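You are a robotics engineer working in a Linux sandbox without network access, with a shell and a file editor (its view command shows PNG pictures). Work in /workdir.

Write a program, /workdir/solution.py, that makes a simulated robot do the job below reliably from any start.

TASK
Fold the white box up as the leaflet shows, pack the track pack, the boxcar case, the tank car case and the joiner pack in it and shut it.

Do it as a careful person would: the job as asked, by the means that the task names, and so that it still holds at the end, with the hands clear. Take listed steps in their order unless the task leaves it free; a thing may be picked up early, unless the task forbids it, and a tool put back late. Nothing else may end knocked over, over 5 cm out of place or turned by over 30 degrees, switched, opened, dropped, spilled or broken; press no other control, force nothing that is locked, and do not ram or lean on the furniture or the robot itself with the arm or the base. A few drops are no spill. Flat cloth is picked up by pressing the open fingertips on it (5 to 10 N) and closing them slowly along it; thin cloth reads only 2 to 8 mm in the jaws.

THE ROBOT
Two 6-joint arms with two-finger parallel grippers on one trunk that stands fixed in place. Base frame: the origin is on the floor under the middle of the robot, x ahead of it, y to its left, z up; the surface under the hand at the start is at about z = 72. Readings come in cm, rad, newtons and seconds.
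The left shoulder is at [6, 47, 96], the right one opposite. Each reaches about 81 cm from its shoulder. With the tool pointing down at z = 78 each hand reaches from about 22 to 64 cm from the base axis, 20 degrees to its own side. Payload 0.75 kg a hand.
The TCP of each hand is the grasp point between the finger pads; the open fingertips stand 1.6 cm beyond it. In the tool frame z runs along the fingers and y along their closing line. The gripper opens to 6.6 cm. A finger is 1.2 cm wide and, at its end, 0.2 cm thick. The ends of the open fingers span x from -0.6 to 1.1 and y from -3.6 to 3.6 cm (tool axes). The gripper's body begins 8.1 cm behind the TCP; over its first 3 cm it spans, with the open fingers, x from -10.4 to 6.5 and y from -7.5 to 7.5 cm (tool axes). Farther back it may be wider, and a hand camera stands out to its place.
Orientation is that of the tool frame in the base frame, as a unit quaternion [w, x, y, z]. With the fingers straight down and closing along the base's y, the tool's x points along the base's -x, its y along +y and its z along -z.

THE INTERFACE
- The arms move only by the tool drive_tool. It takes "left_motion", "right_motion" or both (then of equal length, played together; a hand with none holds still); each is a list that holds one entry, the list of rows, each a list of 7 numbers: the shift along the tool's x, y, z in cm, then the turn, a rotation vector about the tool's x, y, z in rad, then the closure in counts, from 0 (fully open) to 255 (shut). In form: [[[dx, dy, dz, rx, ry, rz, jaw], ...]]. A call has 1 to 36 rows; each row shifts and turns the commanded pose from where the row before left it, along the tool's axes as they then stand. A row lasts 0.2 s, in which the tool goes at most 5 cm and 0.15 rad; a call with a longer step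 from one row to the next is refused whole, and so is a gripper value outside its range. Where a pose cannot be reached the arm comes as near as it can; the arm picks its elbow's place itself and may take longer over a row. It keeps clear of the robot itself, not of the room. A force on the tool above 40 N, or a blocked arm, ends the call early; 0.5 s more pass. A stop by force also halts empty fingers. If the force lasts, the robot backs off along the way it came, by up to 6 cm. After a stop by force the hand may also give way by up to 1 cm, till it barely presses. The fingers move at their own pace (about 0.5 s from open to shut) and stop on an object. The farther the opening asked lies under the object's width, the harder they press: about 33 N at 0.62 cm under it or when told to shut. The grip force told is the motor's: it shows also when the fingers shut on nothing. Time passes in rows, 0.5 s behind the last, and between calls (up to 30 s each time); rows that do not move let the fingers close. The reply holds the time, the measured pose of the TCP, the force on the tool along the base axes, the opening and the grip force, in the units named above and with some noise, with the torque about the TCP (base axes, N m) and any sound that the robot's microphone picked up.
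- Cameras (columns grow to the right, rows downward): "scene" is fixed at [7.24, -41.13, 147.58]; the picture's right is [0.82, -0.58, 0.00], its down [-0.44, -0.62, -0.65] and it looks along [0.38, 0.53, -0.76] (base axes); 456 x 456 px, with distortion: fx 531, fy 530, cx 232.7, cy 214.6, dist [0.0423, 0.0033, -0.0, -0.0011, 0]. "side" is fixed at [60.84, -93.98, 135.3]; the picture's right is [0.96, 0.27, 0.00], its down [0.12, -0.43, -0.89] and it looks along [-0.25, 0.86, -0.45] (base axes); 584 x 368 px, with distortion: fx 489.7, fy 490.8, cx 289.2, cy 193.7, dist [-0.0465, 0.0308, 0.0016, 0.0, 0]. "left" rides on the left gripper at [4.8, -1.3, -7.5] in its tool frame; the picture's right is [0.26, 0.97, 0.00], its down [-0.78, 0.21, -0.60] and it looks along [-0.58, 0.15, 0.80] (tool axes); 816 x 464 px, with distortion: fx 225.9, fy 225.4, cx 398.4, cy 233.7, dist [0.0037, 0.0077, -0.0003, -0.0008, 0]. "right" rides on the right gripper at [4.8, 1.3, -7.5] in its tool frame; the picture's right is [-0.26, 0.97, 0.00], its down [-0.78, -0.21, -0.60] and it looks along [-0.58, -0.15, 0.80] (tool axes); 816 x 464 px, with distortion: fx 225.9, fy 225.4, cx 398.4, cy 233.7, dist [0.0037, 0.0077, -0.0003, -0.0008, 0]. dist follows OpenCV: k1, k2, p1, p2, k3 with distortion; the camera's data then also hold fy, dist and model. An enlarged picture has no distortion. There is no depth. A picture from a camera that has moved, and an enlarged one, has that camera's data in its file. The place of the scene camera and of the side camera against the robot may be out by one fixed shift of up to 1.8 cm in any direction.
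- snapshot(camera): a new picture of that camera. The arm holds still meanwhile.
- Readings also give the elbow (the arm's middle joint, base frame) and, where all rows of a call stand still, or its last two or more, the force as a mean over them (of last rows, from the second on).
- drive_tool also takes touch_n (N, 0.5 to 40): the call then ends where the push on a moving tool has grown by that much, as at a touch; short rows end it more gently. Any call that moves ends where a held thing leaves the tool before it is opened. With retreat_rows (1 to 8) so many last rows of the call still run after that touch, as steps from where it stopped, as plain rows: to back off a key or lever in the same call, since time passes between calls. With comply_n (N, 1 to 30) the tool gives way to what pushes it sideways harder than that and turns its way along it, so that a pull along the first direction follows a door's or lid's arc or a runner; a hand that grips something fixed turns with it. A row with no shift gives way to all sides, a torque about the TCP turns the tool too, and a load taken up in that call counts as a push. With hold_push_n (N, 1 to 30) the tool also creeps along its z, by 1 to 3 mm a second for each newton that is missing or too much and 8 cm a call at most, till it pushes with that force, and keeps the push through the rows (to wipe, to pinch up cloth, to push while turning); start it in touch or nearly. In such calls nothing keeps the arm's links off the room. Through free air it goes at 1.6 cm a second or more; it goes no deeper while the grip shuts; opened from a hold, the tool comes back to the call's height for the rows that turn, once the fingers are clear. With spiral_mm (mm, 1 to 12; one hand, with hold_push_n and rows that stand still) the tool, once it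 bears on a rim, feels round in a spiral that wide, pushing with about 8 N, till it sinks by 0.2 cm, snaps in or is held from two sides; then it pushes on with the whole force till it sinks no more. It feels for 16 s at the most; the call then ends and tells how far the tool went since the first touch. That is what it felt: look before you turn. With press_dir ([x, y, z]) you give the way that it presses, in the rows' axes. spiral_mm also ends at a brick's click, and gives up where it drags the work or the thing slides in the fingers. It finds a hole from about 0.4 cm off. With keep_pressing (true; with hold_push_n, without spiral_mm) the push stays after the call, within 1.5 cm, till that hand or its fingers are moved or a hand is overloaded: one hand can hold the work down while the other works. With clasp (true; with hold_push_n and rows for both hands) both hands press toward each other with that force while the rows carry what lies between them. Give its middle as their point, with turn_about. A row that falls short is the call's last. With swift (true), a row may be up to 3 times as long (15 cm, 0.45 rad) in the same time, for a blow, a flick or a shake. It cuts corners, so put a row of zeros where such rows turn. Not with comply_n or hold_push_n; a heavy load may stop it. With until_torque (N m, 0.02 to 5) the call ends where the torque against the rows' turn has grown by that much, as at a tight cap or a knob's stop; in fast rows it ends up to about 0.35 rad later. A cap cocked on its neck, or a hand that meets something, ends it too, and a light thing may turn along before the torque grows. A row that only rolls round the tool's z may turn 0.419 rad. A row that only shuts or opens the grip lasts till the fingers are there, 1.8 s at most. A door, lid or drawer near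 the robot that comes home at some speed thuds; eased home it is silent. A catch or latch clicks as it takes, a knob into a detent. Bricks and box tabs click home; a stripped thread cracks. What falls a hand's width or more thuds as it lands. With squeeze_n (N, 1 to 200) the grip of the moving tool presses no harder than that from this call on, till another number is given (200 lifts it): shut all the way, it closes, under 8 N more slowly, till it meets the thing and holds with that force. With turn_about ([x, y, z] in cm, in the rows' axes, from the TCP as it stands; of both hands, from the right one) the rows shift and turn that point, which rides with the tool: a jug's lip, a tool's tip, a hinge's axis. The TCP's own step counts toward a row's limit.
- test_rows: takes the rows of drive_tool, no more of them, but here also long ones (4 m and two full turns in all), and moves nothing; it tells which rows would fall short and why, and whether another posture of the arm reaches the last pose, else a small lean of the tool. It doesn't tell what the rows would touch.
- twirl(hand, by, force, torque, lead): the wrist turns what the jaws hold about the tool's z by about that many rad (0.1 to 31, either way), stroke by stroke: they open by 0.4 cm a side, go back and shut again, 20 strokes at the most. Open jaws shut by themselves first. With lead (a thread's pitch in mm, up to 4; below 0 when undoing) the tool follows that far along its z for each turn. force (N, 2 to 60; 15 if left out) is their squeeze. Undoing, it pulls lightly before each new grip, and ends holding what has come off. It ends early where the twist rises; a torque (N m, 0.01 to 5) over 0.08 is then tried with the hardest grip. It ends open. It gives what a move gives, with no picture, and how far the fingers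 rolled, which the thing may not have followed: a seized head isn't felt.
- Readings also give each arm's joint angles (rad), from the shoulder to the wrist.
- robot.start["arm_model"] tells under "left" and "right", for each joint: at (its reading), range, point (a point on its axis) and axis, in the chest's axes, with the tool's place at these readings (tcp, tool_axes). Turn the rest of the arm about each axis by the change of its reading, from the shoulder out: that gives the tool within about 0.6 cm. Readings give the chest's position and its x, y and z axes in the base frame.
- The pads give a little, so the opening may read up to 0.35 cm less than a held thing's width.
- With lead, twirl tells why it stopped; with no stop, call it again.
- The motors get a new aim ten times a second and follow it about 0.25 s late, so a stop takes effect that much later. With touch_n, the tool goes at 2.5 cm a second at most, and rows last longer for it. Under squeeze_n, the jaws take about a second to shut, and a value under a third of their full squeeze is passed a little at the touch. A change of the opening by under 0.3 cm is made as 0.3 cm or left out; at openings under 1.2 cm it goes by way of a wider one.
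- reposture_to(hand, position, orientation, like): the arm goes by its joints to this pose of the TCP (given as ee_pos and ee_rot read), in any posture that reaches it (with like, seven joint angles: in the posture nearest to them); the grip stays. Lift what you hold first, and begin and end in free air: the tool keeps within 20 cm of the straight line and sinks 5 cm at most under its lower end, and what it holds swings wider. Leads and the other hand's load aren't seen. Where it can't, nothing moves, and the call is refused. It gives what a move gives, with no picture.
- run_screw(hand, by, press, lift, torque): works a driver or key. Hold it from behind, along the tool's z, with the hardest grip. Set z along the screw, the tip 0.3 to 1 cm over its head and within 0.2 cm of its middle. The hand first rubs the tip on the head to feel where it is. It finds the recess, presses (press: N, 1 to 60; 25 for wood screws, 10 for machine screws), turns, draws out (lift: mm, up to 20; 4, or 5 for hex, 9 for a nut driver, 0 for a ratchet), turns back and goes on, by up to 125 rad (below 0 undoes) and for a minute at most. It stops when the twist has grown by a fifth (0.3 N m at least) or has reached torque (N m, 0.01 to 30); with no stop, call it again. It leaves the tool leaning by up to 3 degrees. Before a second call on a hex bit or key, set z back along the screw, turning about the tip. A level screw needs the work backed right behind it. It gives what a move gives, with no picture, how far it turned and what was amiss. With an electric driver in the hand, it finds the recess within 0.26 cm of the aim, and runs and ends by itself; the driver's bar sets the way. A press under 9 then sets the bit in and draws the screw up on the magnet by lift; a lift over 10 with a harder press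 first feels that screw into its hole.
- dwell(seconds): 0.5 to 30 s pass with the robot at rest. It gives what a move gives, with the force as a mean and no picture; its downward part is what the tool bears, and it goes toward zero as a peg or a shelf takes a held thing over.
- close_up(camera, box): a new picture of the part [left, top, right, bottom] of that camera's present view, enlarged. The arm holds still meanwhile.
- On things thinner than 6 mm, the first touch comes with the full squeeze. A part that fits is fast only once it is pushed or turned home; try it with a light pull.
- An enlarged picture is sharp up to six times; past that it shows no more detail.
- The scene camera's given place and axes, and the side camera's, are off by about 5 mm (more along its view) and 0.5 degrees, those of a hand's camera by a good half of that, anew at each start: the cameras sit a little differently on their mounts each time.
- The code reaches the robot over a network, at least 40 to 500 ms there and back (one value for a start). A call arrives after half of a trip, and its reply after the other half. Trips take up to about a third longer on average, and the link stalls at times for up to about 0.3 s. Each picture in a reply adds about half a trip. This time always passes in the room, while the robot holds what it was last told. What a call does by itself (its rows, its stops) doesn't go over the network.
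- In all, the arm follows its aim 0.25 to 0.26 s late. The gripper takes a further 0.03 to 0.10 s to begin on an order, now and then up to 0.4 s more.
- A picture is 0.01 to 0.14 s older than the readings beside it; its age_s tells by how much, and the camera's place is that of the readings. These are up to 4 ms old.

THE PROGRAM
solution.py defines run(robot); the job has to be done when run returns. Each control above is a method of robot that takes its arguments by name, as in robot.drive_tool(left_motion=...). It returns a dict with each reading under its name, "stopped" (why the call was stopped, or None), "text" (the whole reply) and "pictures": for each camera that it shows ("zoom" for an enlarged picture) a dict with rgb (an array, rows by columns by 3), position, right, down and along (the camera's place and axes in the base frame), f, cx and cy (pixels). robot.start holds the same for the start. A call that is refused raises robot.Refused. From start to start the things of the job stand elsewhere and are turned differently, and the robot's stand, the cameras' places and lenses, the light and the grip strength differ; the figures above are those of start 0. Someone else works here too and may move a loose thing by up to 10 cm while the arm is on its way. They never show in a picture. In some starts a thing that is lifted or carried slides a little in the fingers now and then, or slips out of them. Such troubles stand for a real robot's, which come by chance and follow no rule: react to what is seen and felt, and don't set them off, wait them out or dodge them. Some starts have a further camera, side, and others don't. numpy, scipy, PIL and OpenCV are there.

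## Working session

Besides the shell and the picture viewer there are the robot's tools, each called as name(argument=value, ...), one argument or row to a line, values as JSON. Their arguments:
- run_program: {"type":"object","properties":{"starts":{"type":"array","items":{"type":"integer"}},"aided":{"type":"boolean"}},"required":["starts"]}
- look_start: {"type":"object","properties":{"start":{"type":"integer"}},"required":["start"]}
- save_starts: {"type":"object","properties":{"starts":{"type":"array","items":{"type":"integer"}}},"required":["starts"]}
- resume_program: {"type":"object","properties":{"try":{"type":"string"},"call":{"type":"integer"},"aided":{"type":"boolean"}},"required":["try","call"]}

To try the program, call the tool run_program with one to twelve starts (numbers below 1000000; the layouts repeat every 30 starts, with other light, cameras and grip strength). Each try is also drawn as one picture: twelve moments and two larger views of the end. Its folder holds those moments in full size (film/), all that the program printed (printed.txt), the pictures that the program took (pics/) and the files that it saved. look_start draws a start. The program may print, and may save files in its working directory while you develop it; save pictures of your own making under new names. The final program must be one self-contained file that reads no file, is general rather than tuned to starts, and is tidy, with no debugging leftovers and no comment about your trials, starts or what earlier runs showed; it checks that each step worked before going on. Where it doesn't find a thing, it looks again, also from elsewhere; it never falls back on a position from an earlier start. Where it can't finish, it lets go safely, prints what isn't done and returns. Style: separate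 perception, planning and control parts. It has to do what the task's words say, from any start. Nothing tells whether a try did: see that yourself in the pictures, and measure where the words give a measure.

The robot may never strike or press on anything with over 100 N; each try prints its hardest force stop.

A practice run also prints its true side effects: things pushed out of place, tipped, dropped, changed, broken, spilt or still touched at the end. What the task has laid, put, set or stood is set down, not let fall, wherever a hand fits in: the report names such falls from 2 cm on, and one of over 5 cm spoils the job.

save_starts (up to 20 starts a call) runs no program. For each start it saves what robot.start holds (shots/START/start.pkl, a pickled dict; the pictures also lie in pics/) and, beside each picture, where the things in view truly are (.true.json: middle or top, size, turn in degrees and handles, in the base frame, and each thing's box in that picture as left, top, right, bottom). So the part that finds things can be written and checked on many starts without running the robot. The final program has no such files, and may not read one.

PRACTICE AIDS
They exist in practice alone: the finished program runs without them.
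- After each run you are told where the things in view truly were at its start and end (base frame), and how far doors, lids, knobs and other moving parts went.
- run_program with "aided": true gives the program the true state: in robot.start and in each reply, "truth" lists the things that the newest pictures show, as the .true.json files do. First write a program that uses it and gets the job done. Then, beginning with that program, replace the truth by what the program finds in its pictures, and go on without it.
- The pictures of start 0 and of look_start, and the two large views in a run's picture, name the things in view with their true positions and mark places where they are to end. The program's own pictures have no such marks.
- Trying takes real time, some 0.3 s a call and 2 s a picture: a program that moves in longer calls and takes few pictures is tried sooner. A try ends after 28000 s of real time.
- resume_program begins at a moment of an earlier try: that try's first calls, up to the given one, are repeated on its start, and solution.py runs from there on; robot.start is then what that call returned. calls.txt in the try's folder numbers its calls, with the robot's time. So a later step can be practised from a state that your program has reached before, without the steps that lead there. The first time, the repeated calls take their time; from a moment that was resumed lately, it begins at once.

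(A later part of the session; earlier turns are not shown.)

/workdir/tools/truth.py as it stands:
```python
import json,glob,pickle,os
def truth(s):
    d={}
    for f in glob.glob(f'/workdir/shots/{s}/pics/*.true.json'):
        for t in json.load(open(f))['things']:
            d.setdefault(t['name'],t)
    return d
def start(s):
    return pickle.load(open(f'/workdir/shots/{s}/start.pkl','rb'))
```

```bash
cd /workdir && cat tools/simpack.py; cat dev/hy.py; cat dev/hook.py
```

```text
"""mock from the packing on (true calibration)"""
import sys; sys.argv,args=sys.argv[:1],sys.argv[1:]
src=open('/workdir/tools/sim.py').read().split("if __name__==")[0]; exec(compile(src,'sim','exec'))
V='-v' in args
for n in map(int,[a for a in args if a!='-v']):
    m=Sim(n); j=Dry(m); t0=time.time(); print('LAYOUT',n,flush=True)
    for a in j.arms: a.eye.learn(m.eyes[a.name].values); a.eye.grey=np.full(3,150.); a.sync(); j.samples[a]=a.look()
    j.room=copy.deepcopy(m.room); j.lookouts={a:Lookouts(a,j.room) for a in j.arms}; j.views=[1]
    box=m.box.but({**{k:90 for k in PANELS if 'side' in k or 'ear' in k or k in('front wall','wall top','inner wall')},'right lid wing':99,'left lid wing':99,'lid flap':50})
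    j.box=m.box=box.moved(j.room.site(box,j.ways.scoops(),j.ways.movers(box),[j.ways.shuts()])).but({'back wall':37,'lid':8})
    if V: print('   box',j.box.place)
    try: print(j.achieve('fill',j.fill),'shut %.1f'%j.room.standing(j.ways.shuts(),j.box),j.box.place.round(),{k[0][:2]+k[1][:3]:v for k,v in j.tries.items()},'robot %.0f cpu %.0f'%(m.r['t'],time.time()-t0),flush=True)
    except SystemExit: sheet(m.shots)
    except Exception: traceback.print_exc(limit=-1)


import traceback
AID=False; DIAG=open('diag.txt','w'); OBS=[]; APP=[]; STATES=[]; SPOTS=[]; FRESH=set()
_note=note
def note(r): _note(r); FRESH.update(SEEN)
def short(k): return k if k in PLACE else ''.join(w[0] for w in k.split())
_likeness=likeness
def likeness(box,view):
    r=_likeness(box,view)
    if r<0.4: print('#%d likeness %.2f'%(len(LOG),r),file=DIAG,flush=True)
    return r
class Hybrid(Job):
    gauge=None
    def say(s,*a): print('#%d t%.0f'%(len(LOG),s.rig.reply['t']),*a,file=DIAG,flush=True)
    def state(s):
        r=s.room
        return copy.deepcopy(dict(n=len(LOG),box=s.box.state,gauge=s.gauge,doubts=s.doubts,clicks=s.rig.clicks,room=(r.edge,r.wall,r.leaflet.place,{k:(v.place,v.base) for k,v in r.slabs.items()}),
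            arms={a.name:dict(mount=a.eye.mount,values=a.eye.values,grey=a.eye.grey,**{k:v for k,v in vars(a).items() if k not in('rig','nominal','eye')}) for a in s.arms}))
    def to_cal(s,x,y,yaw):
        t,c=s.gauge; return np.r_[Box(*c).at(*Box(*t).local(np.array([x,y,0.])))[:2],yaw+c[2]-t[2]]
    def truth(s,names=()):
        if not TRUTH: return None
        for name in names:
            if name not in FRESH:
                c=s.scene; d=true_box().on(name,*PANELS[name][1])+TABLE-c['position']; z=d@c['along']; H,W=c['rgb'].shape[:2]
                u=np.clip(c['cx']+c['f']*(d@c['right'])/z,30,W-30); v=np.clip(c['cy']+c['f']*(d@c['down'])/z,30,H-30)
                s.rig.call('close_up',camera='scene',box=[int(x) for x in(u-30,v-30,u+30,v+30)])
        b=true_box(); return b.moved(s.to_cal(*b.place))
    def survey(s):
        s.scene=s.rig.robot.start['pictures']['scene']; super().survey(); r=s.room
        if TRUTH: s.gauge=true_box().place,s.box.place
        s.say('survey',s.box.place,s.gauge and s.gauge[0],'edge %.1f wall %.1f'%(r.edge,r.wall),r.leaflet.place,{k[:4]:v.place.round(1).tolist() for k,v in r.slabs.items()})
    def observe(s,arm):
        groups=s.doubts; names=[n for g in groups for n in g]; FRESH.clear(); n0=len(LOG); before=s.state(); err=None; t0=time.process_time()
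        try: super().observe(arm)
        except Trouble as e: err=e
        n1=len(LOG); T=s.truth(names); OBS.append(dict(before,n1=n1,arm=arm.name,groups=groups,got=None if err else s.box.state,true=T and T.state,fresh=set(FRESH),tilt=T and TRUTH['white box']['tilt']))
        pics=sum(e['name']=='snapshot' for e in LOG[n0:n1])
        if T is None:
            s.say('obs',len(OBS)-1,arm.name[0],pics,'FAIL '+str(err) if err else '',' '.join('%s %.1f'%(short(k),s.box[k]) for k in[*PLACE,*names]))
            if err: raise err
            return
        d={k:s.box[k]-T[k] for k in[*PLACE,*names]}; bad=err or max(abs(d['x']),abs(d['y']),abs(d['yaw'])/4,*[abs(d[k])/14 for k in names])>0.5
        drift={short(k):(round(T[k]),round(s.box[k])) for k in FRESH if k in PANELS and k not in names and abs(T[k]-s.box[k])>4}
        s.say('obs',len(OBS)-1,arm.name[0],pics,'cpu%.0f'%(time.process_time()-t0),'FAIL '+str(err) if err else 'BAD' if bad else '',' '.join('%s %.1f(%+.1f)'%(short(k),T[k],d[k]) for k in d),drift or '','tilt %s'%TRUTH['white box']['tilt'] if TRUTH['white box']['tilt'] else '')
        if err: raise err
    def approach(s,arm,goal):
        FRESH.clear(); before=s.state(); k=len(OBS)
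        try: super().approach(arm,goal)
        finally:
            n1=[i for i in range(before['n'],len(LOG)) if LOG[i]['name']=='snapshot']; T=s.truth()
            if len(OBS)>k: s.say('app looked again')
            if n1: APP.append(dict(before,n1=n1[0]+1,true=T and T.state))
    def spot(s,name,views,near=None):
        ok=super().spot(name,views,near); t=TRUTH.get(name.replace('board','packing board')); got=s.room.slabs.get(name); d=''
        if s.gauge and t and got:
            d=got.place-s.to_cal(*t['centre'][:2],t['yaw']); d[2]=(d[2]+90)%180-90; d='err %s z %s tilt %s'%(d.round(1),t['foot_top_z'],t['tilt'])
        if s.views:
            SPOTS.append(dict(s.state(),name=name,count=len(views),near=near,true=t))
            s.say('spot',name[:5],'' if ok else 'UNSEEN',len(views),*(['%.2f'%got.clearness,got.base,'TIPPED' if got.size[2]>3 else '',s.box.local(got.place*[1,1,0])[:2].round(1) if got.base==FLOOR else got.place.round(1)] if got else []),d)
        return ok
    def look_afresh(s): s.say('afresh'); super().look_afresh()
    def shift(s,place): s.say('shift',s.box.place,place); super().shift(place)
    def lift_edge(s,way):
        r=super().lift_edge(way); s.say('lift',short(way.name),way.arm.name[0],way.along,way.flip,r); return r
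    def latch(s,way,box): super().latch(way,box); s.say('latch',s.rig.clicks)
    def carry(s,way,end): s.say('carry' if end.base==FLOOR else 'RELAY',way.name,way.arm.name,way.lean,way.roll,'%.1f'%way.limit,*(('%.1f'%s.room.fitness(way,s.box),way.spot) if end.base==FLOOR else (end.place,end.base))); super().carry(way,end)
    def rake(s,way,end): s.say('RAKE',way.name,way.arm.name,way.pack.place,end.place); super().rake(way,end)
    def drag(s,way,path,pinned): s.say('drag',pinned); super().drag(way,path,pinned)
    def tuck_in(s,way,box): s.say('tuck tilt',way.tilt,'%.1f'%s.room.fitness(way,box)); super().tuck_in(way,box)
    def achieve(s,name,step):
        def g():
            if s.room: STATES.append(dict(s.state(),step=name))
            TAG[0]=name; s.say('==',name,s.attempt or '')
            try: step()
            except (Trouble,ValueError) as e: s.say('TROUBLE',repr(e),[x.name+':%d'%x.lineno for x in traceback.extract_tb(e.__traceback__)[1:] if x.name not in('g','play','send','go')]); raise
        return super().achieve(name,g)
def run(robot):
    note(robot.start); job=Hybrid(robot)
    try:
        undone=job.work(); print('undone',undone); job.say('END',undone)
    except Exception: traceback.print_exc(limit=-3,file=DIAG); DIAG.flush(); print('CRASH')
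    finally: save(robot,obs=OBS,app=APP,states=STATES,spots=SPOTS)
import pickle, time
np.set_printoptions(precision=2,suppress=True,linewidth=200)
LOG=[]; TRUTH={}; SEEN={}
def note(r):
    SEEN.clear(); SEEN.update({t['name'].replace('white box ',''):t for t in r.get('truth') or []}); TRUTH.update(SEEN)
_call=Rig.call
def logged(self,name,**k):
    r=_call(self,name,**k); note(r)
    LOG.append(dict(name=name,args=k,reply={a:b for a,b in r.items() if a!='pictures'},pics={c:{**{a:b for a,b in p.items() if a!='rgb'},'png':cv2.imencode('.jpg',p['rgb'],[1,97,cv2.IMWRITE_JPEG_SAMPLING_FACTOR,cv2.IMWRITE_JPEG_SAMPLING_FACTOR_444])[1]} for c,p in r.get('pictures',{}).items()},tag=TAG[0]))
    return r
TAG=[None]
Rig.call=logged
def save(robot,**more):
    st=dict(robot.start); st['pictures']={c:{a:b for a,b in p.items() if a!='rgb'} for c,p in st.get('pictures',{}).items()}
    pickle.dump(dict(start=st,log=LOG,**more),open('log.pkl','wb'))
def true_box():
    t=TRUTH['white box']; return Box(*t['centre'][:2],t['yaw'],{k:v['now'] for k,v in TRUTH.items() if 'now' in v})
```

```bash
cd /workdir && cat tools/sim.py; cat tools/ed.py; grep -n "def likeness" -A32 dev/f/b_perception.py
```

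```text
"""rendering dry run: perfect (skewed) arms, the box follows the program's belief with noise"""
import sys,os,traceback; sys.path.insert(0,'/workdir/tools'); sys.path.insert(0,'/workdir/dev')
from data import *
from truth import start
from scipy.spatial import ConvexHull
L=library(); globals().update(L)
ROOMS=pickle.load(open('/workdir/dev/rooms.pkl','rb'))
L['FRICTION'][:]=0
Arm.aim=lambda self,q,F: self.nominal.forward(q)
Arm.bear=lambda *a:None
class Refused(Exception): pass
COL={'joiner pack':(50,90,190),'tank car case':(50,150,70),'boxcar case':(190,50,45),'track pack':(230,200,40),'board':(200,150,100)}
def hulls(w):
    jaw=JAW+[0,w/2,0]; inner=jaw*[1,0,1]+[0,w/2,0]
    a=np.r_[jaw,inner]; return [ConvexHull(x).equations for x in (a,a*[1,-1,1],BODY[:10],BODY[10:])]
def surface(box):
    pts=[]
    for name,(_,_,_,o) in PANELS.items():
        pts.append(np.array([box.on(name,*p) for p in CELLS[name]]))
    return np.concatenate(pts+[border(box)])
CELLS={}
for k,name in enumerate(PANELS):
    g=grid(np.arange(-15,15,1.0),np.arange(-20,35,1.0)); CELLS[name]=g[View.pick(PANEL_MAP,g*20+800)==k]
    if not len(CELLS[name]): CELLS[name]=np.array([PANELS[name][1]])
class Sim:
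    Refused=Refused
    def __init__(s,n):
        s.rng=np.random.default_rng(n); s.start=start(n%30); r=ROOMS[n%30]; leaf=r['leaf'].copy()
        if n%30 in(12,17): leaf=np.array([r['box'][0]+25,25,0])
        edge=r['edge'] if 37<leaf[0]-r['edge']<45 else leaf[0]-41
        s.room=Room(edge,r['wall'] if r['wall']>60 else 75,leaf); s.room.slabs={'board':BOARD.at(r['board'],0),**{k:PACKS[k].at(p,0.6) for k,p in r['packs'].items()}}
        s.box=Box(*r['box']); s.r={k:v for k,v in s.start.items() if k not in('pictures','arm_model')}; s.r['text']=''; s.r['stopped']=None
        s.eyes={a.name:a.eye for a in Rig(Fake(s.start)).arms}; s.q={a.name:a.joints() for a in Rig(Fake(s.start)).arms}
        for e in s.eyes.values(): e.learn(s.rng.normal(size=17)*Eye.SPREAD*0.5)
        s.held={}; s.calls=s.pics=0; s.travelling=False; s.tag=''; s.warned=set(); s.worst={}; s.shots=[]
    def warn(s,kind,msg):
        if (s.tag,kind) not in s.warned or (kind in('hands','room','box') and msg[1]<s.worst[s.tag,kind]-0.5): s.warned.add((s.tag,kind)); s.worst[s.tag,kind]=msg[1]; print('   !!',s.tag,kind,*msg)
    def links(s,h):
        p,R,pts,_=s.eyes[h].kin.chain(s.q[h]); t=np.linspace(0,1,8)[:,None]
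        return np.r_[pts[1]+(pts[2]-pts[1])*t,pts[2]+(pts[3]-pts[2])*t,pts[3]+(p-12*R[:,2]-pts[3])*t], p+hand_points(s.r[h+'_grip_width'])@R.T
    def put(s,h,p,R):
        e=s.eyes[h]; q=e.nominal.inverse(p-TABLE+1.6*R[:,2],R)
        if e.nominal.margin(q)<-0.05: s.warn('reach',(h,p)); return
        s.q[h]=q; s.r[h+'_ee_pos']=list(p); s.r[h+'_ee_rot']=list(np.roll(Rotation.from_matrix(R).as_quat(),1))
    def check(s,h):
        links,hand=s.links(h); o='left' if h=='right' else 'right'; l2,h2=s.links(o)
        g=s.room.gaps(hand,list(PACKS)+['board'] if not s.travelling else list(s.held.get(h,[])[:1])).min()
        if g<0.1: s.warn('room',(h,round(g,1),hand[0].round()))
        g=s.room.gaps(links,s.room.slabs).min()
        if g<3: s.warn('links-room',(h,round(g,1)))
        d=np.linalg.norm(links[:,None]-l2,axis=2).min()
        if d<9: s.warn('links',(h,round(d,1)))
        p,R=s.eyes[h].kin.forward(s.q[h]); H=hulls(s.r[h+'_grip_width'])
        loc=(h2-p)@R; d=min((loc@E[:,:3].T+E[:,3]).max(1).min() for E in H)
        if d<0.15: s.warn('hands',(h,round(d,1),s.travelling,s.job.box.local(p).round(),R[:,0].round(1)))
        if s.travelling:
            loc=(s.surf-p)@R; d=min((loc@E[:,:3].T+E[:,3]).max(1).min() for E in H)
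            if d<0.3: s.warn('box',(h,round(d,1),p.round()))
    def drive_tool(s,**k):
        s.calls+=1; n=max(len(k.get(h+'_motion',[[]])[0]) for h in('left','right')); assert 1<=n<=36
        if s.travelling: s.surf=surface(s.job.box)
        for i in range(n):
          for h in('left','right'):
            if h+'_motion' not in k: continue
            row=k[h+'_motion'][0][i]
            if np.linalg.norm(row[:3])>5 or (np.linalg.norm(row[3:6])>0.15): raise Refused('step %s'%row)
            p=np.array(s.r[h+'_ee_pos']); R=Rotation.from_quat(np.roll(s.r[h+'_ee_rot'],-1)).as_matrix()
            s.put(h,p+R@row[:3],R@rotation(row[3:6])); w=6.59*(1-row[6]/255); p,R=s.eyes[h].kin.forward(s.q[h])
            if h in s.held:
                name,width,dp,dR=s.held[h]; c=p+R@dp; s.room.slabs[name]=PACKS[name].at(np.r_[c[:2],heading((R@dR)[:,0])],c[2])
                if w>width+0.2:
                    del s.held[h]
                    s.inbox=getattr(s,'inbox',{}); s.inbox.pop(name,0)
                    if np.abs(s.box.local(c)[:2]).max()<9: base=0.16; s.inbox[name]=s.box.local(c),heading((R@dR)[:,0])-s.box['yaw']
                    else: base=0.6*(s.room.slabs['board'].outside(c)<0)
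                    if abs(c[2]-base)>0.4: s.warn('drop',(name,c))
                    s.room.slabs[name]=PACKS[name].at(s.room.slabs[name].place,base)
                else: w=width
            else:
                for name in PACKS:
                    place,base=s.room.slabs[name].place,s.room.slabs[name].base
                    if abs(w-1)<0.05 and np.linalg.norm(p-np.r_[place[:2],s.room.slabs[name].top])<1.6 and p[2]<s.room.slabs[name].top+0.4: s.room.slabs[name]=PACKS[name].at(np.r_[p[:2],place[2]],base); continue
                    if np.linalg.norm(p-np.r_[place[:2],base+0.8])<0.8:
                        width=np.abs(R[:,1]@turn(Z,place[2]))[:2]@PACKS[name].size[:2]; width=min(PACKS[name].size[:2],key=lambda a:abs(a-width))
                        if w<width: s.held[h]=name,width,(np.r_[place[:2],base]-p)@R,R.T@turn(Z,place[2]); w=width
            s.r[h+'_grip_width']=round(w,2)
            if i%2==0: s.check(h)
        s.r['t']+=0.8+0.2*n
        return dict(s.r)
    def reposture_to(s,hand,position,orientation,**k):
        s.put(hand,np.array(position),Rotation.from_quat(np.roll(orientation,-1)).as_matrix()); return dict(s.r)
    def dwell(s,seconds): s.r['t']+=seconds; s.calls+=1; return dict(s.r)
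    def snapshot(s,camera):
        s.pics+=1; s.r['t']+=0.4; e=s.eyes[camera]; pic=dict(s.start['pictures'][camera]); pos,ax=e.camera(s.q[camera])
        u,v=np.meshgrid(np.arange(816.),np.arange(464.)); x,y=(u-pic['cx'])/pic['f'],(v-pic['cy'])/pic['fy']; pic['dist']=np.zeros(5)
        rays=(np.stack([x,y,0*x+1],-1)@ax.T).astype(np.float32); t=np.where(rays[...,2]<-0.01,-pos[2]/np.minimum(rays[...,2],-0.01),1e4); g=pos+t[...,None]*rays
        img=np.where((g[...,0]>s.room.edge)&(g[...,1]<s.room.wall)&(t<1e4),150.,np.where(np.abs(g[...,1]-s.room.wall)<0.7,100,np.where(g[...,1]>s.room.wall,160,110)))[...,None]*np.array([1,1,1.]); depth=t+0.05
        def poly(pts,col):
            d=(pts-pos)@ax; out=[]
            for a,b in zip(d,np.roll(d,-1,0)):
                if a[2]>0.5: out.append(a)
                if (a[2]>0.5)!=(b[2]>0.5): out.append(a+(b-a)*(0.5-a[2])/(b[2]-a[2]))
            if len(out)<3: return
            d=np.array(out); px=np.c_[pic['cx']+pic['f']*d[:,0]/d[:,2],pic['cy']+pic['fy']*d[:,1]/d[:,2]]
            m=np.zeros((464*2,816*2),np.uint8); cv2.fillPoly(m,[np.round((px*2+0.5)*16).astype(np.int32)],255,shift=4); m=cv2.resize(m,(816,464),interpolation=cv2.INTER_AREA); i=np.nonzero(m)
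            n=unit(np.cross(pts-pts[0],np.roll(pts,-1,0)-pts[0]).sum(0)); n*=np.sign(n@(pos-pts[0])); tt=((pts[0]-pos)@n)/np.minimum(rays[i]@n,-1e-4)
            ok=tt<depth[i]+0.02; i=tuple(a[ok] for a in i); a=m[i][:,None]/255; a=np.where(np.abs(img[i]-np.array(col)*(0.68+0.32*max(n[2],-0.5))).max(1,keepdims=True)<3,1,a)
            img[i]=img[i]*(1-a)+a*np.array(col)*(0.68+0.32*max(n[2],-0.5)+0.03*n[0]); depth[i]=np.where(a[:,0]>0.5,tt[ok],depth[i])
        for name,(_,_,_,o) in PANELS.items(): poly(np.array([s.box.on(name,*p) for p in o]),(235,230,220))
        for name,(_,_,_,o) in PANELS.items():
            for a,b in zip(o,o[1:]+o[:1]):
                k=np.linalg.norm(BORDER_POINT[:,:2]-(np.array(a)+b)/2,axis=1)+9*(BORDER_PANEL!=list(PANELS).index(name))
                if RIM[k.argmin()] and abs(s.box.frame(name)[0][2,2])<0.95: poly(np.array([s.box.on(name,*a,-0.08),s.box.on(name,*b,-0.08),s.box.on(name,*b,0.08),s.box.on(name,*a,0.08)]),(130,95,60))
        lf=s.room.leaflet; poly(np.array([lf.at(0,-21,0),lf.at(0,21,0),lf.at(13,21,26),lf.at(13,-21,26)]),(300,300,300))
        for name,sl in s.room.slabs.items():
            place,base=sl.place,sl.base
            a,b,c=PACKS.get(name,BOARD).size; B=Box(*place); cs=[(a/2,b/2),(-a/2,b/2),(-a/2,-b/2),(a/2,-b/2)]
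            for c0,c1 in zip(cs,cs[1:]+cs[:1]): poly(np.array([B.at(*c0,base),B.at(*c1,base),B.at(*c1,base+c),B.at(*c0,base+c)]),COL[name])
            poly(np.array([B.at(*p,base+c) for p in cs]),COL[name])
        p,R=e.kin.forward(s.q[camera])
        for side in(1,-1):
            d=(p+((FINGER+[0,s.r[camera+'_grip_width']/2,0])*[1,side,1])@R.T-pos)@ax; d[:,2]=np.maximum(d[:,2],0.01)
            cv2.fillConvexPoly(img,cv2.convexHull(np.c_[pic['cx']+pic['f']*(d[:,0]/d[:,2]).clip(-9,9),pic['cy']+pic['fy']*(d[:,1]/d[:,2]).clip(-9,9)].astype(np.int32)),(25,25,25))
        pic['rgb']=(img+s.rng.normal(size=(464,816,1))*2).clip(0,255).astype(np.uint8); p,R=e.nominal.forward(s.q[camera]); A=R@e.mount[1]
        pic.update(position=p+R@e.mount[0]+TABLE,right=A[:,0],down=A[:,1],along=A[:,2]); s.shots=s.shots[-5:]+[pic['rgb']]
        return dict(pictures={camera:pic},text='',stopped=None)
class Dry(Job):
    def __init__(s,m): super().__init__(m); s.m=m; m.job=s
    def follow(s):
        m=s.m; b=s.box
        m.box=b.but({**{k:b[k]+m.rng.normal()*d for k,d in zip(PLACE,(0.3,0.3,1))},**{k:b[k]+m.rng.normal()*1.5 for k in s.names}})
        for name,(c,yaw) in getattr(m,'inbox',{}).items(): m.room.slabs[name]=PACKS[name].at(np.r_[m.box.at(*c)[:2],yaw+m.box['yaw']],0.16)
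    def observe(s,arm):
        s.names=[n for g in s.doubts for n in g]; s.follow(); t0=time.time(); n0=s.m.pics
        try: super().observe(arm)
        finally:
            d={k:round(s.box[k]-s.m.box[k],1) for k in[*PLACE,*s.names]}
            if V or max(map(abs,d.values()))>2 or s.m.pics-n0>2: print('   obs',s.m.tag,arm.name,s.m.pics-n0,'%.1fs'%(time.time()-t0),s.box.place.round(1),{k:float(v) for k,v in d.items()})
    def travel(s,arm,goal):
        s.m.travelling=True
        try: super().travel(arm,goal)
        finally: s.m.travelling=False
    def map_room(s,views):
        super().map_room(views); r,t=s.room,s.m.room
        if abs(r.edge-t.edge)>1 or abs(r.wall-t.wall)>2 or np.abs(r.leaflet.place-t.leaflet.place).max()>3: print('   room',len(views),r.edge,t.edge,r.wall,t.wall,r.leaflet.place,t.leaflet.place)
    def lift_edge(s,way): super().lift_edge(way); return True
    def latch(s,way,box): s.rig.clicks=2; super().latch(way,box)
    def rake(s,way,end): print('   rake',way.name,way.arm.name,way.pack.place.round(1),end.place.round(1)); super().rake(way,end)
    def carry(s,way,end):
        s.m.tag='carry '+way.name
        if V or end.base!=FLOOR: print('   carry' if end.base==FLOOR else '   RELAY',way.name[:5],way.arm.name,way.lean,way.roll,round(way.limit,1),*((round(s.room.fitness(way,s.box),1),way.spot) if end.base==FLOOR else (way.pack.place.round(),end.place.round(),end.base)))
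        super().carry(way,end)
    def rock(s,*a): r=super().rock(*a); return r+8*(r>78)
    def shift(s,place):
        if V: print('   shift',s.box.place.round(1),place)
        super().shift(place)
def wrap(name):
    f=getattr(Job,name)
    def g(s,*a):
        s.m.tag=name+str(a[0] if a else ''); t0,c0=s.m.r['t'],time.time()
        try: return f(s,*a)
        except Trouble: 
            if V: traceback.print_exc(limit=-2)
            s.m.fails=getattr(s.m,'fails',0)+1
            if s.m.fails>2: traceback.print_exc(limit=-2); raise SystemExit
            raise
        finally:
            if V: print(s.m.tag,'robot %.0f cpu %.0f'%(s.m.r['t']-t0,time.time()-c0),s.box and s.box.place.round(1),flush=True)
    setattr(Dry,name,g)
for name in 'survey raise_flap fold_ears fold_front raise_back fill shut'.split(): wrap(name)
if __name__=='__main__':
    V='-v' in sys.argv
    for n in map(int,[a for a in sys.argv[1:] if a!='-v']):
        m=Sim(n); t0=time.time(); print('LAYOUT',n,flush=True)
        try: print('undone',Dry(m).work(),'robot %.0f calls %d pics %d cpu %.0f'%(m.r['t'],m.calls,m.pics,time.time()-t0),flush=True)
        except SystemExit: sheet(m.shots)
        except Exception: traceback.print_exc(limit=-4); sheet(m.shots) if m.shots else 0
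A,B,C,D,E=['/workdir/dev/f/'+x for x in 'a_geometry.py b_perception.py c_planning.py d_control.py e_job.py'.split()]
def sub(f,a,b,n=1):
    s=open(f).read(); assert s.count(a)>=1,(f,a); open(f,'w').write(s.replace(a,b) if n==0 else s.replace(a,b,n))
406:def likeness(box, view):
407-    """The share of the box's edges that one view shows where they are expected, give or take a few millimetres."""
408-    fit = refine(box, [view], {}, (6, 3))
409-    return Evidence(fit, [view]).share() * (np.abs((fit.place - box.place) * [1, 1, 0.3]).max() < 0.7)
410-
411-
412-def calibrate(box, matches, eyes, scales):
413-    """Fits the flat blank's place and both eyes' values to the matched edges."""
414-    def adopt(x):
415-        for eye, values in zip(eyes, np.split(x[3:], len(eyes))):
416-            eye.learn(values)
417-        return Box(*x[:3])
418-
419-    def errors(x):
420-        blank = adopt(x)
421-        return np.concatenate([edges.errors(blank, edges.view.camera()) for edges in matches])
422-
423-    x = np.r_[box.place, np.ravel([eye.values for eye in eyes])]
424-    for scale in scales:
425-        x = descend(errors, x, np.r_[box.place, 0 * x[3:]], np.r_[10, 10, 20, np.tile(Eye.SPREAD, len(eyes))], scale)
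426-    return adopt(x)
427-
428-
429-def balance(eye, box, views):
430-    """Learns the table's colour in this eye, from around the flat blank."""
431-    points, out = flat_outline()
432-    ring, colours = placed(points + 2 * out, box.place[None])[0], []
433-    for view in views:
434-        if view.eye is eye:
435-            pixels = view.project(ring, view.camera())
436-            colours.append(view.pick(view.rgb, pixels)[view.pick(view.free, pixels)])
437-    eye.grey = np.median(np.concatenate(colours), 0)
438-
```

```bash
cd /workdir && cat dev/f/a_geometry.py
```

```text
"""Folds the white mailer box, packs the four packs into it and shuts it.

Lengths are in cm, forces in N and the angles of creases in degrees. Points are given in the base frame, but with
z counted from the table top. A hand's pose is that of the point between its fingertips.

Parts: geometry (arms, box), perception (hand cameras), planning (poses, places), control (arms), the job's steps.
"""
import collections
import contextlib
import copy
import functools
import itertools
import re

import cv2
import numpy as np
from scipy import ndimage
from scipy.spatial.transform import Rotation

# ======================================================================================================================
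# Geometry
# ======================================================================================================================

X, Y, Z = np.eye(3)
TABLE = 72.0 * Z
TIP = 1.6
OPEN = 6.59
DOWN = np.diag([-1.0, 1.0, -1.0])


class Trouble(Exception):
    """A move or a look did not go as planned."""


def sind(angle):
    return np.sin(np.radians(angle))


def cosd(angle):
    return np.cos(np.radians(angle))


def unit(v):
    return np.asarray(v, float) / np.linalg.norm(v)


def cross(a, b):
    return np.array([a[1] * b[2] - a[2] * b[1], a[2] * b[0] - a[0] * b[2], a[0] * b[1] - a[1] * b[0]], float)


def rotation(vector):
    return cv2.Rodrigues(np.asarray(vector, float))[0]


def turn(axis, angle):
    return rotation(np.radians(angle) * np.asarray(axis, float))


def rotvec(R):
    return Rotation.from_matrix(R).as_rotvec()


def heading(v):
    return np.degrees(np.arctan2(v[1], v[0]))


def tool(closing, along=-Z):
    """Orientation of a hand whose fingers point along `along` and close along `closing`."""
    z = unit(along)
    y = unit(closing - z * (closing @ z))
    return np.stack([cross(y, z), y, z], 1)


def steps(start, end, size):
    """Values from just after `start` to `end`, at most `size` apart."""
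    return np.linspace(start, end, max(1, int(np.ceil(abs(end - start) / size))) + 1)[1:]


def grid(*axes):
    return np.stack(np.meshgrid(*axes, indexing='ij'), -1).reshape(-1, len(axes))


class Kinematics:
    """One arm: waist, shoulder, elbow and a spherical wrist. Joint angles are always those that the arm reads."""

    JOINTS = [0, 1, 3, 4, 5, 6]

    def __init__(self, model, chest):
        at, points = np.array(model['at'])[self.JOINTS], np.array(model['point'])[self.JOINTS] + chest
        self.range = np.array(model['range'])[self.JOINTS]
        self.shoulder, self.lean, self.offsets = points[1], np.eye(3), np.zeros(6)
        self.sign = np.sign(model['axis'][0][2])
        self.upper, self.fore = np.linalg.norm(points[2] - points[1]), np.linalg.norm(points[4] - points[2])
        self.hand = np.linalg.norm(np.array(model['tcp']) + chest - points[4]) + TIP
        self.crook = np.arccos((points[2] - points[1])[2] / self.upper) - at[1]
        self.range[2], self.range[4, 0] = (self.crook + 0.15, 2.78), 0.2

    def skewed(self, offsets, shift, lean):
        """The same arm with its joints' zeros off, and its base shifted and leaning."""
        arm = copy.copy(self)
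        arm.offsets, arm.shoulder, arm.lean = offsets, self.shoulder + shift, rotation([*lean, 0])
        return arm

    def chain(self, q):
        """The hand's pose, and a point on each joint's axis with that axis."""
        q, spin = q + self.offsets, Z * self.sign
        waist = self.lean @ rotation(spin * q[0])
        fore = waist @ rotation(Y * (q[1] + q[2]))
        rolled = fore @ rotation(spin * q[3])
        R = rolled @ rotation(Y * q[4]) @ rotation(spin * q[5])
        elbow = self.shoulder + self.upper * (waist @ rotation(Y * (q[1] + self.crook)))[:, 2]
        wrist = elbow + self.fore * fore[:, 2]
        points = np.array([self.shoulder, self.shoulder, elbow, wrist, wrist, wrist])
        axes = np.array([spin, waist[:, 1], waist[:, 1], fore @ spin, rolled[:, 1], R @ spin])
        return wrist + self.hand * R[:, 2], R, points, axes

    def forward(self, q):
        return self.chain(q)[:2]

    def inverse(self, p, R):
        """Joint angles with the elbow up, for one pose or a stack of them; nan where out of reach."""
        d, R = (p - self.hand * R[..., 2] - self.shoulder) @ self.lean, self.lean.T @ R
        r = np.linalg.norm(d, axis=-1)
        azimuth, dip = np.arctan2(d[..., 1], d[..., 0]), np.arccos(d[..., 2] / r)
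        with np.errstate(invalid='ignore'):
            up = dip - np.arccos((r * r + self.upper ** 2 - self.fore ** 2) / (2 * r * self.upper))
            fore = dip + np.arccos((r * r + self.fore ** 2 - self.upper ** 2) / (2 * r * self.fore))
        ca, sa, cf, sf = (a[..., None] for a in (np.cos(azimuth), np.sin(azimuth), np.cos(fore), np.sin(fore)))
        out = ca * R[..., 0, :] + sa * R[..., 1, :]
        wx, wy, wz = cf * out - sf * R[..., 2, :], ca * R[..., 1, :] - sa * R[..., 0, :], sf * out + cf * R[..., 2, :]
        return np.stack([self.sign * azimuth, up - self.crook, fore - up + self.crook,
                         self.sign * np.arctan2(wy[..., 2], wx[..., 2]), np.arccos(np.clip(wz[..., 2], -1, 1)),
                         self.sign * np.arctan2(wz[..., 1], -wz[..., 0])], -1) - self.offsets

    def margin(self, q):
        """How far the joints are from their limits, from the stretched elbow and from the straight wrist."""
        return np.nan_to_num(np.minimum(q - self.range[:, 0], self.range[:, 1] - q).min(-1), nan=-1.0)


def mirror(outline):
    return [(-u, v) for u, v in outline]


def both(half):
    return half + mirror(half)[::-1]


# The blank: u runs across it, v toward the lid. Each panel: its parent, a point on its crease, the way from the
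# crease out over the panel, and its outline.
SIDE = [(9.1, -8.22), (14.35, -8.22), (14.35, 8.22), (9.1, 8.22)]
FRONT_EAR = [(9.37, -8.22), (14.2, -8.22), (14.2, -12.3), (13.2, -14.3), (9.37, -14.3)]
BACK_EAR = [(9.37, 8.22), (14.2, 8.22), (14.2, 12.0), (13.2, 13.9), (9.37, 13.9)]
WING = [(8.8, 14.1), (9.8, 14.4), (10.7, 15.0), (12.0, 16.5), (13.45, 19.0), (13.45, 27.85), (8.8, 29.6)]
PANELS = {
    'floor': (None, (0, 0), (1, 0), both([(9.1, -8.45), (9.1, 8.45)])),
    'right side': ('floor', (9.1, 0), (1, 0), SIDE),
    'left side': ('floor', (-9.1, 0), (-1, 0), mirror(SIDE)),
    'right front ear': ('right side', (11.8, -8.22), (0, -1), FRONT_EAR),
    'left front ear': ('left side', (-11.8, -8.22), (0, -1), mirror(FRONT_EAR)),
    'right back ear': ('right side', (11.8, 8.22), (0, 1), BACK_EAR),
    'left back ear': ('left side', (-11.8, 8.22), (0, 1), mirror(BACK_EAR)),
    'front wall': ('floor', (0, -8.45), (0, -1), both([(9.22, -8.45), (9.22, -13.65)])),
    'wall top': ('front wall', (0, -13.65), (0, -1), both([(8.93, -13.65), (8.93, -14.13)])),
    'inner wall': ('wall top', (0, -14.13), (0, -1),
                   both([(8.9, -14.13), (8.6, -19.28), (6.8, -19.28), (6.6, -19.47), (3.5, -19.47), (3.3, -19.28)])),
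    'back wall': ('floor', (0, 8.45), (0, 1), both([(9.22, 8.45), (9.22, 13.69)])),
    'lid': ('back wall', (0, 13.69), (0, 1), both([(8.8, 13.69), (8.8, 30.0)])),
    'right lid wing': ('lid', (8.8, 23), (1, 0), WING),
    'left lid wing': ('lid', (-8.8, 23), (-1, 0), mirror(WING)),
    'lid flap': ('lid', (0, 30.0), (0, 1), both([(8.55, 30.0), (7.3, 34.6)])),
}
HALF_CARD, FLOOR = 0.08, 0.16


class Box:
    """The box's place (x, y, yaw) and the angle of each crease, all reached by name."""

    def __init__(self, x=0.0, y=0.0, yaw=0.0, state=None):
        self.state = {**dict.fromkeys(PANELS, 0.0), **(state or {}), 'x': x, 'y': y, 'yaw': yaw}
        self.R, self.origin, self.frames = turn(Z, yaw), np.array([x, y, 0.0]), {}

    def __getitem__(self, name):
        return self.state[name]

    @property
    def place(self):
        return np.array([self['x'], self['y'], self['yaw']])

    def but(self, changes):
        state = {**self.state, **changes}
        return Box(state['x'], state['y'], state['yaw'], state)

    def moved(self, place):
        return Box(*place, self.state)

    def at(self, u, v, z=0.0):
        return self.origin + self.R @ [u, v, z]

    def local(self, points):
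        return (points - self.origin) @ self.R

    def frame(self, name):
        """Rotation and shift that take the flat blank's coordinates of a panel to where it is now."""
        if name not in self.frames:
            parent, pivot, out, _ = PANELS[name]
            if parent is None:
                self.frames[name] = self.R, self.at(0, 0, HALF_CARD)
            else:
                (R, t), crease = self.frame(parent), np.array([*pivot, 0.0])
                fold = turn([out[1], -out[0], 0], self[name])
                self.frames[name] = R @ fold, t + R @ (crease - fold @ crease)
        return self.frames[name]

    def on(self, name, u, v, off=0.0):
        """A point of a panel, `off` from its middle plane toward the inside of the box."""
        R, t = self.frame(name)
        return t + R @ [u, v, off]

    def corners(self):
        return np.array([self.on(name, *point) for name, panel in PANELS.items() for point in panel[3]])
```

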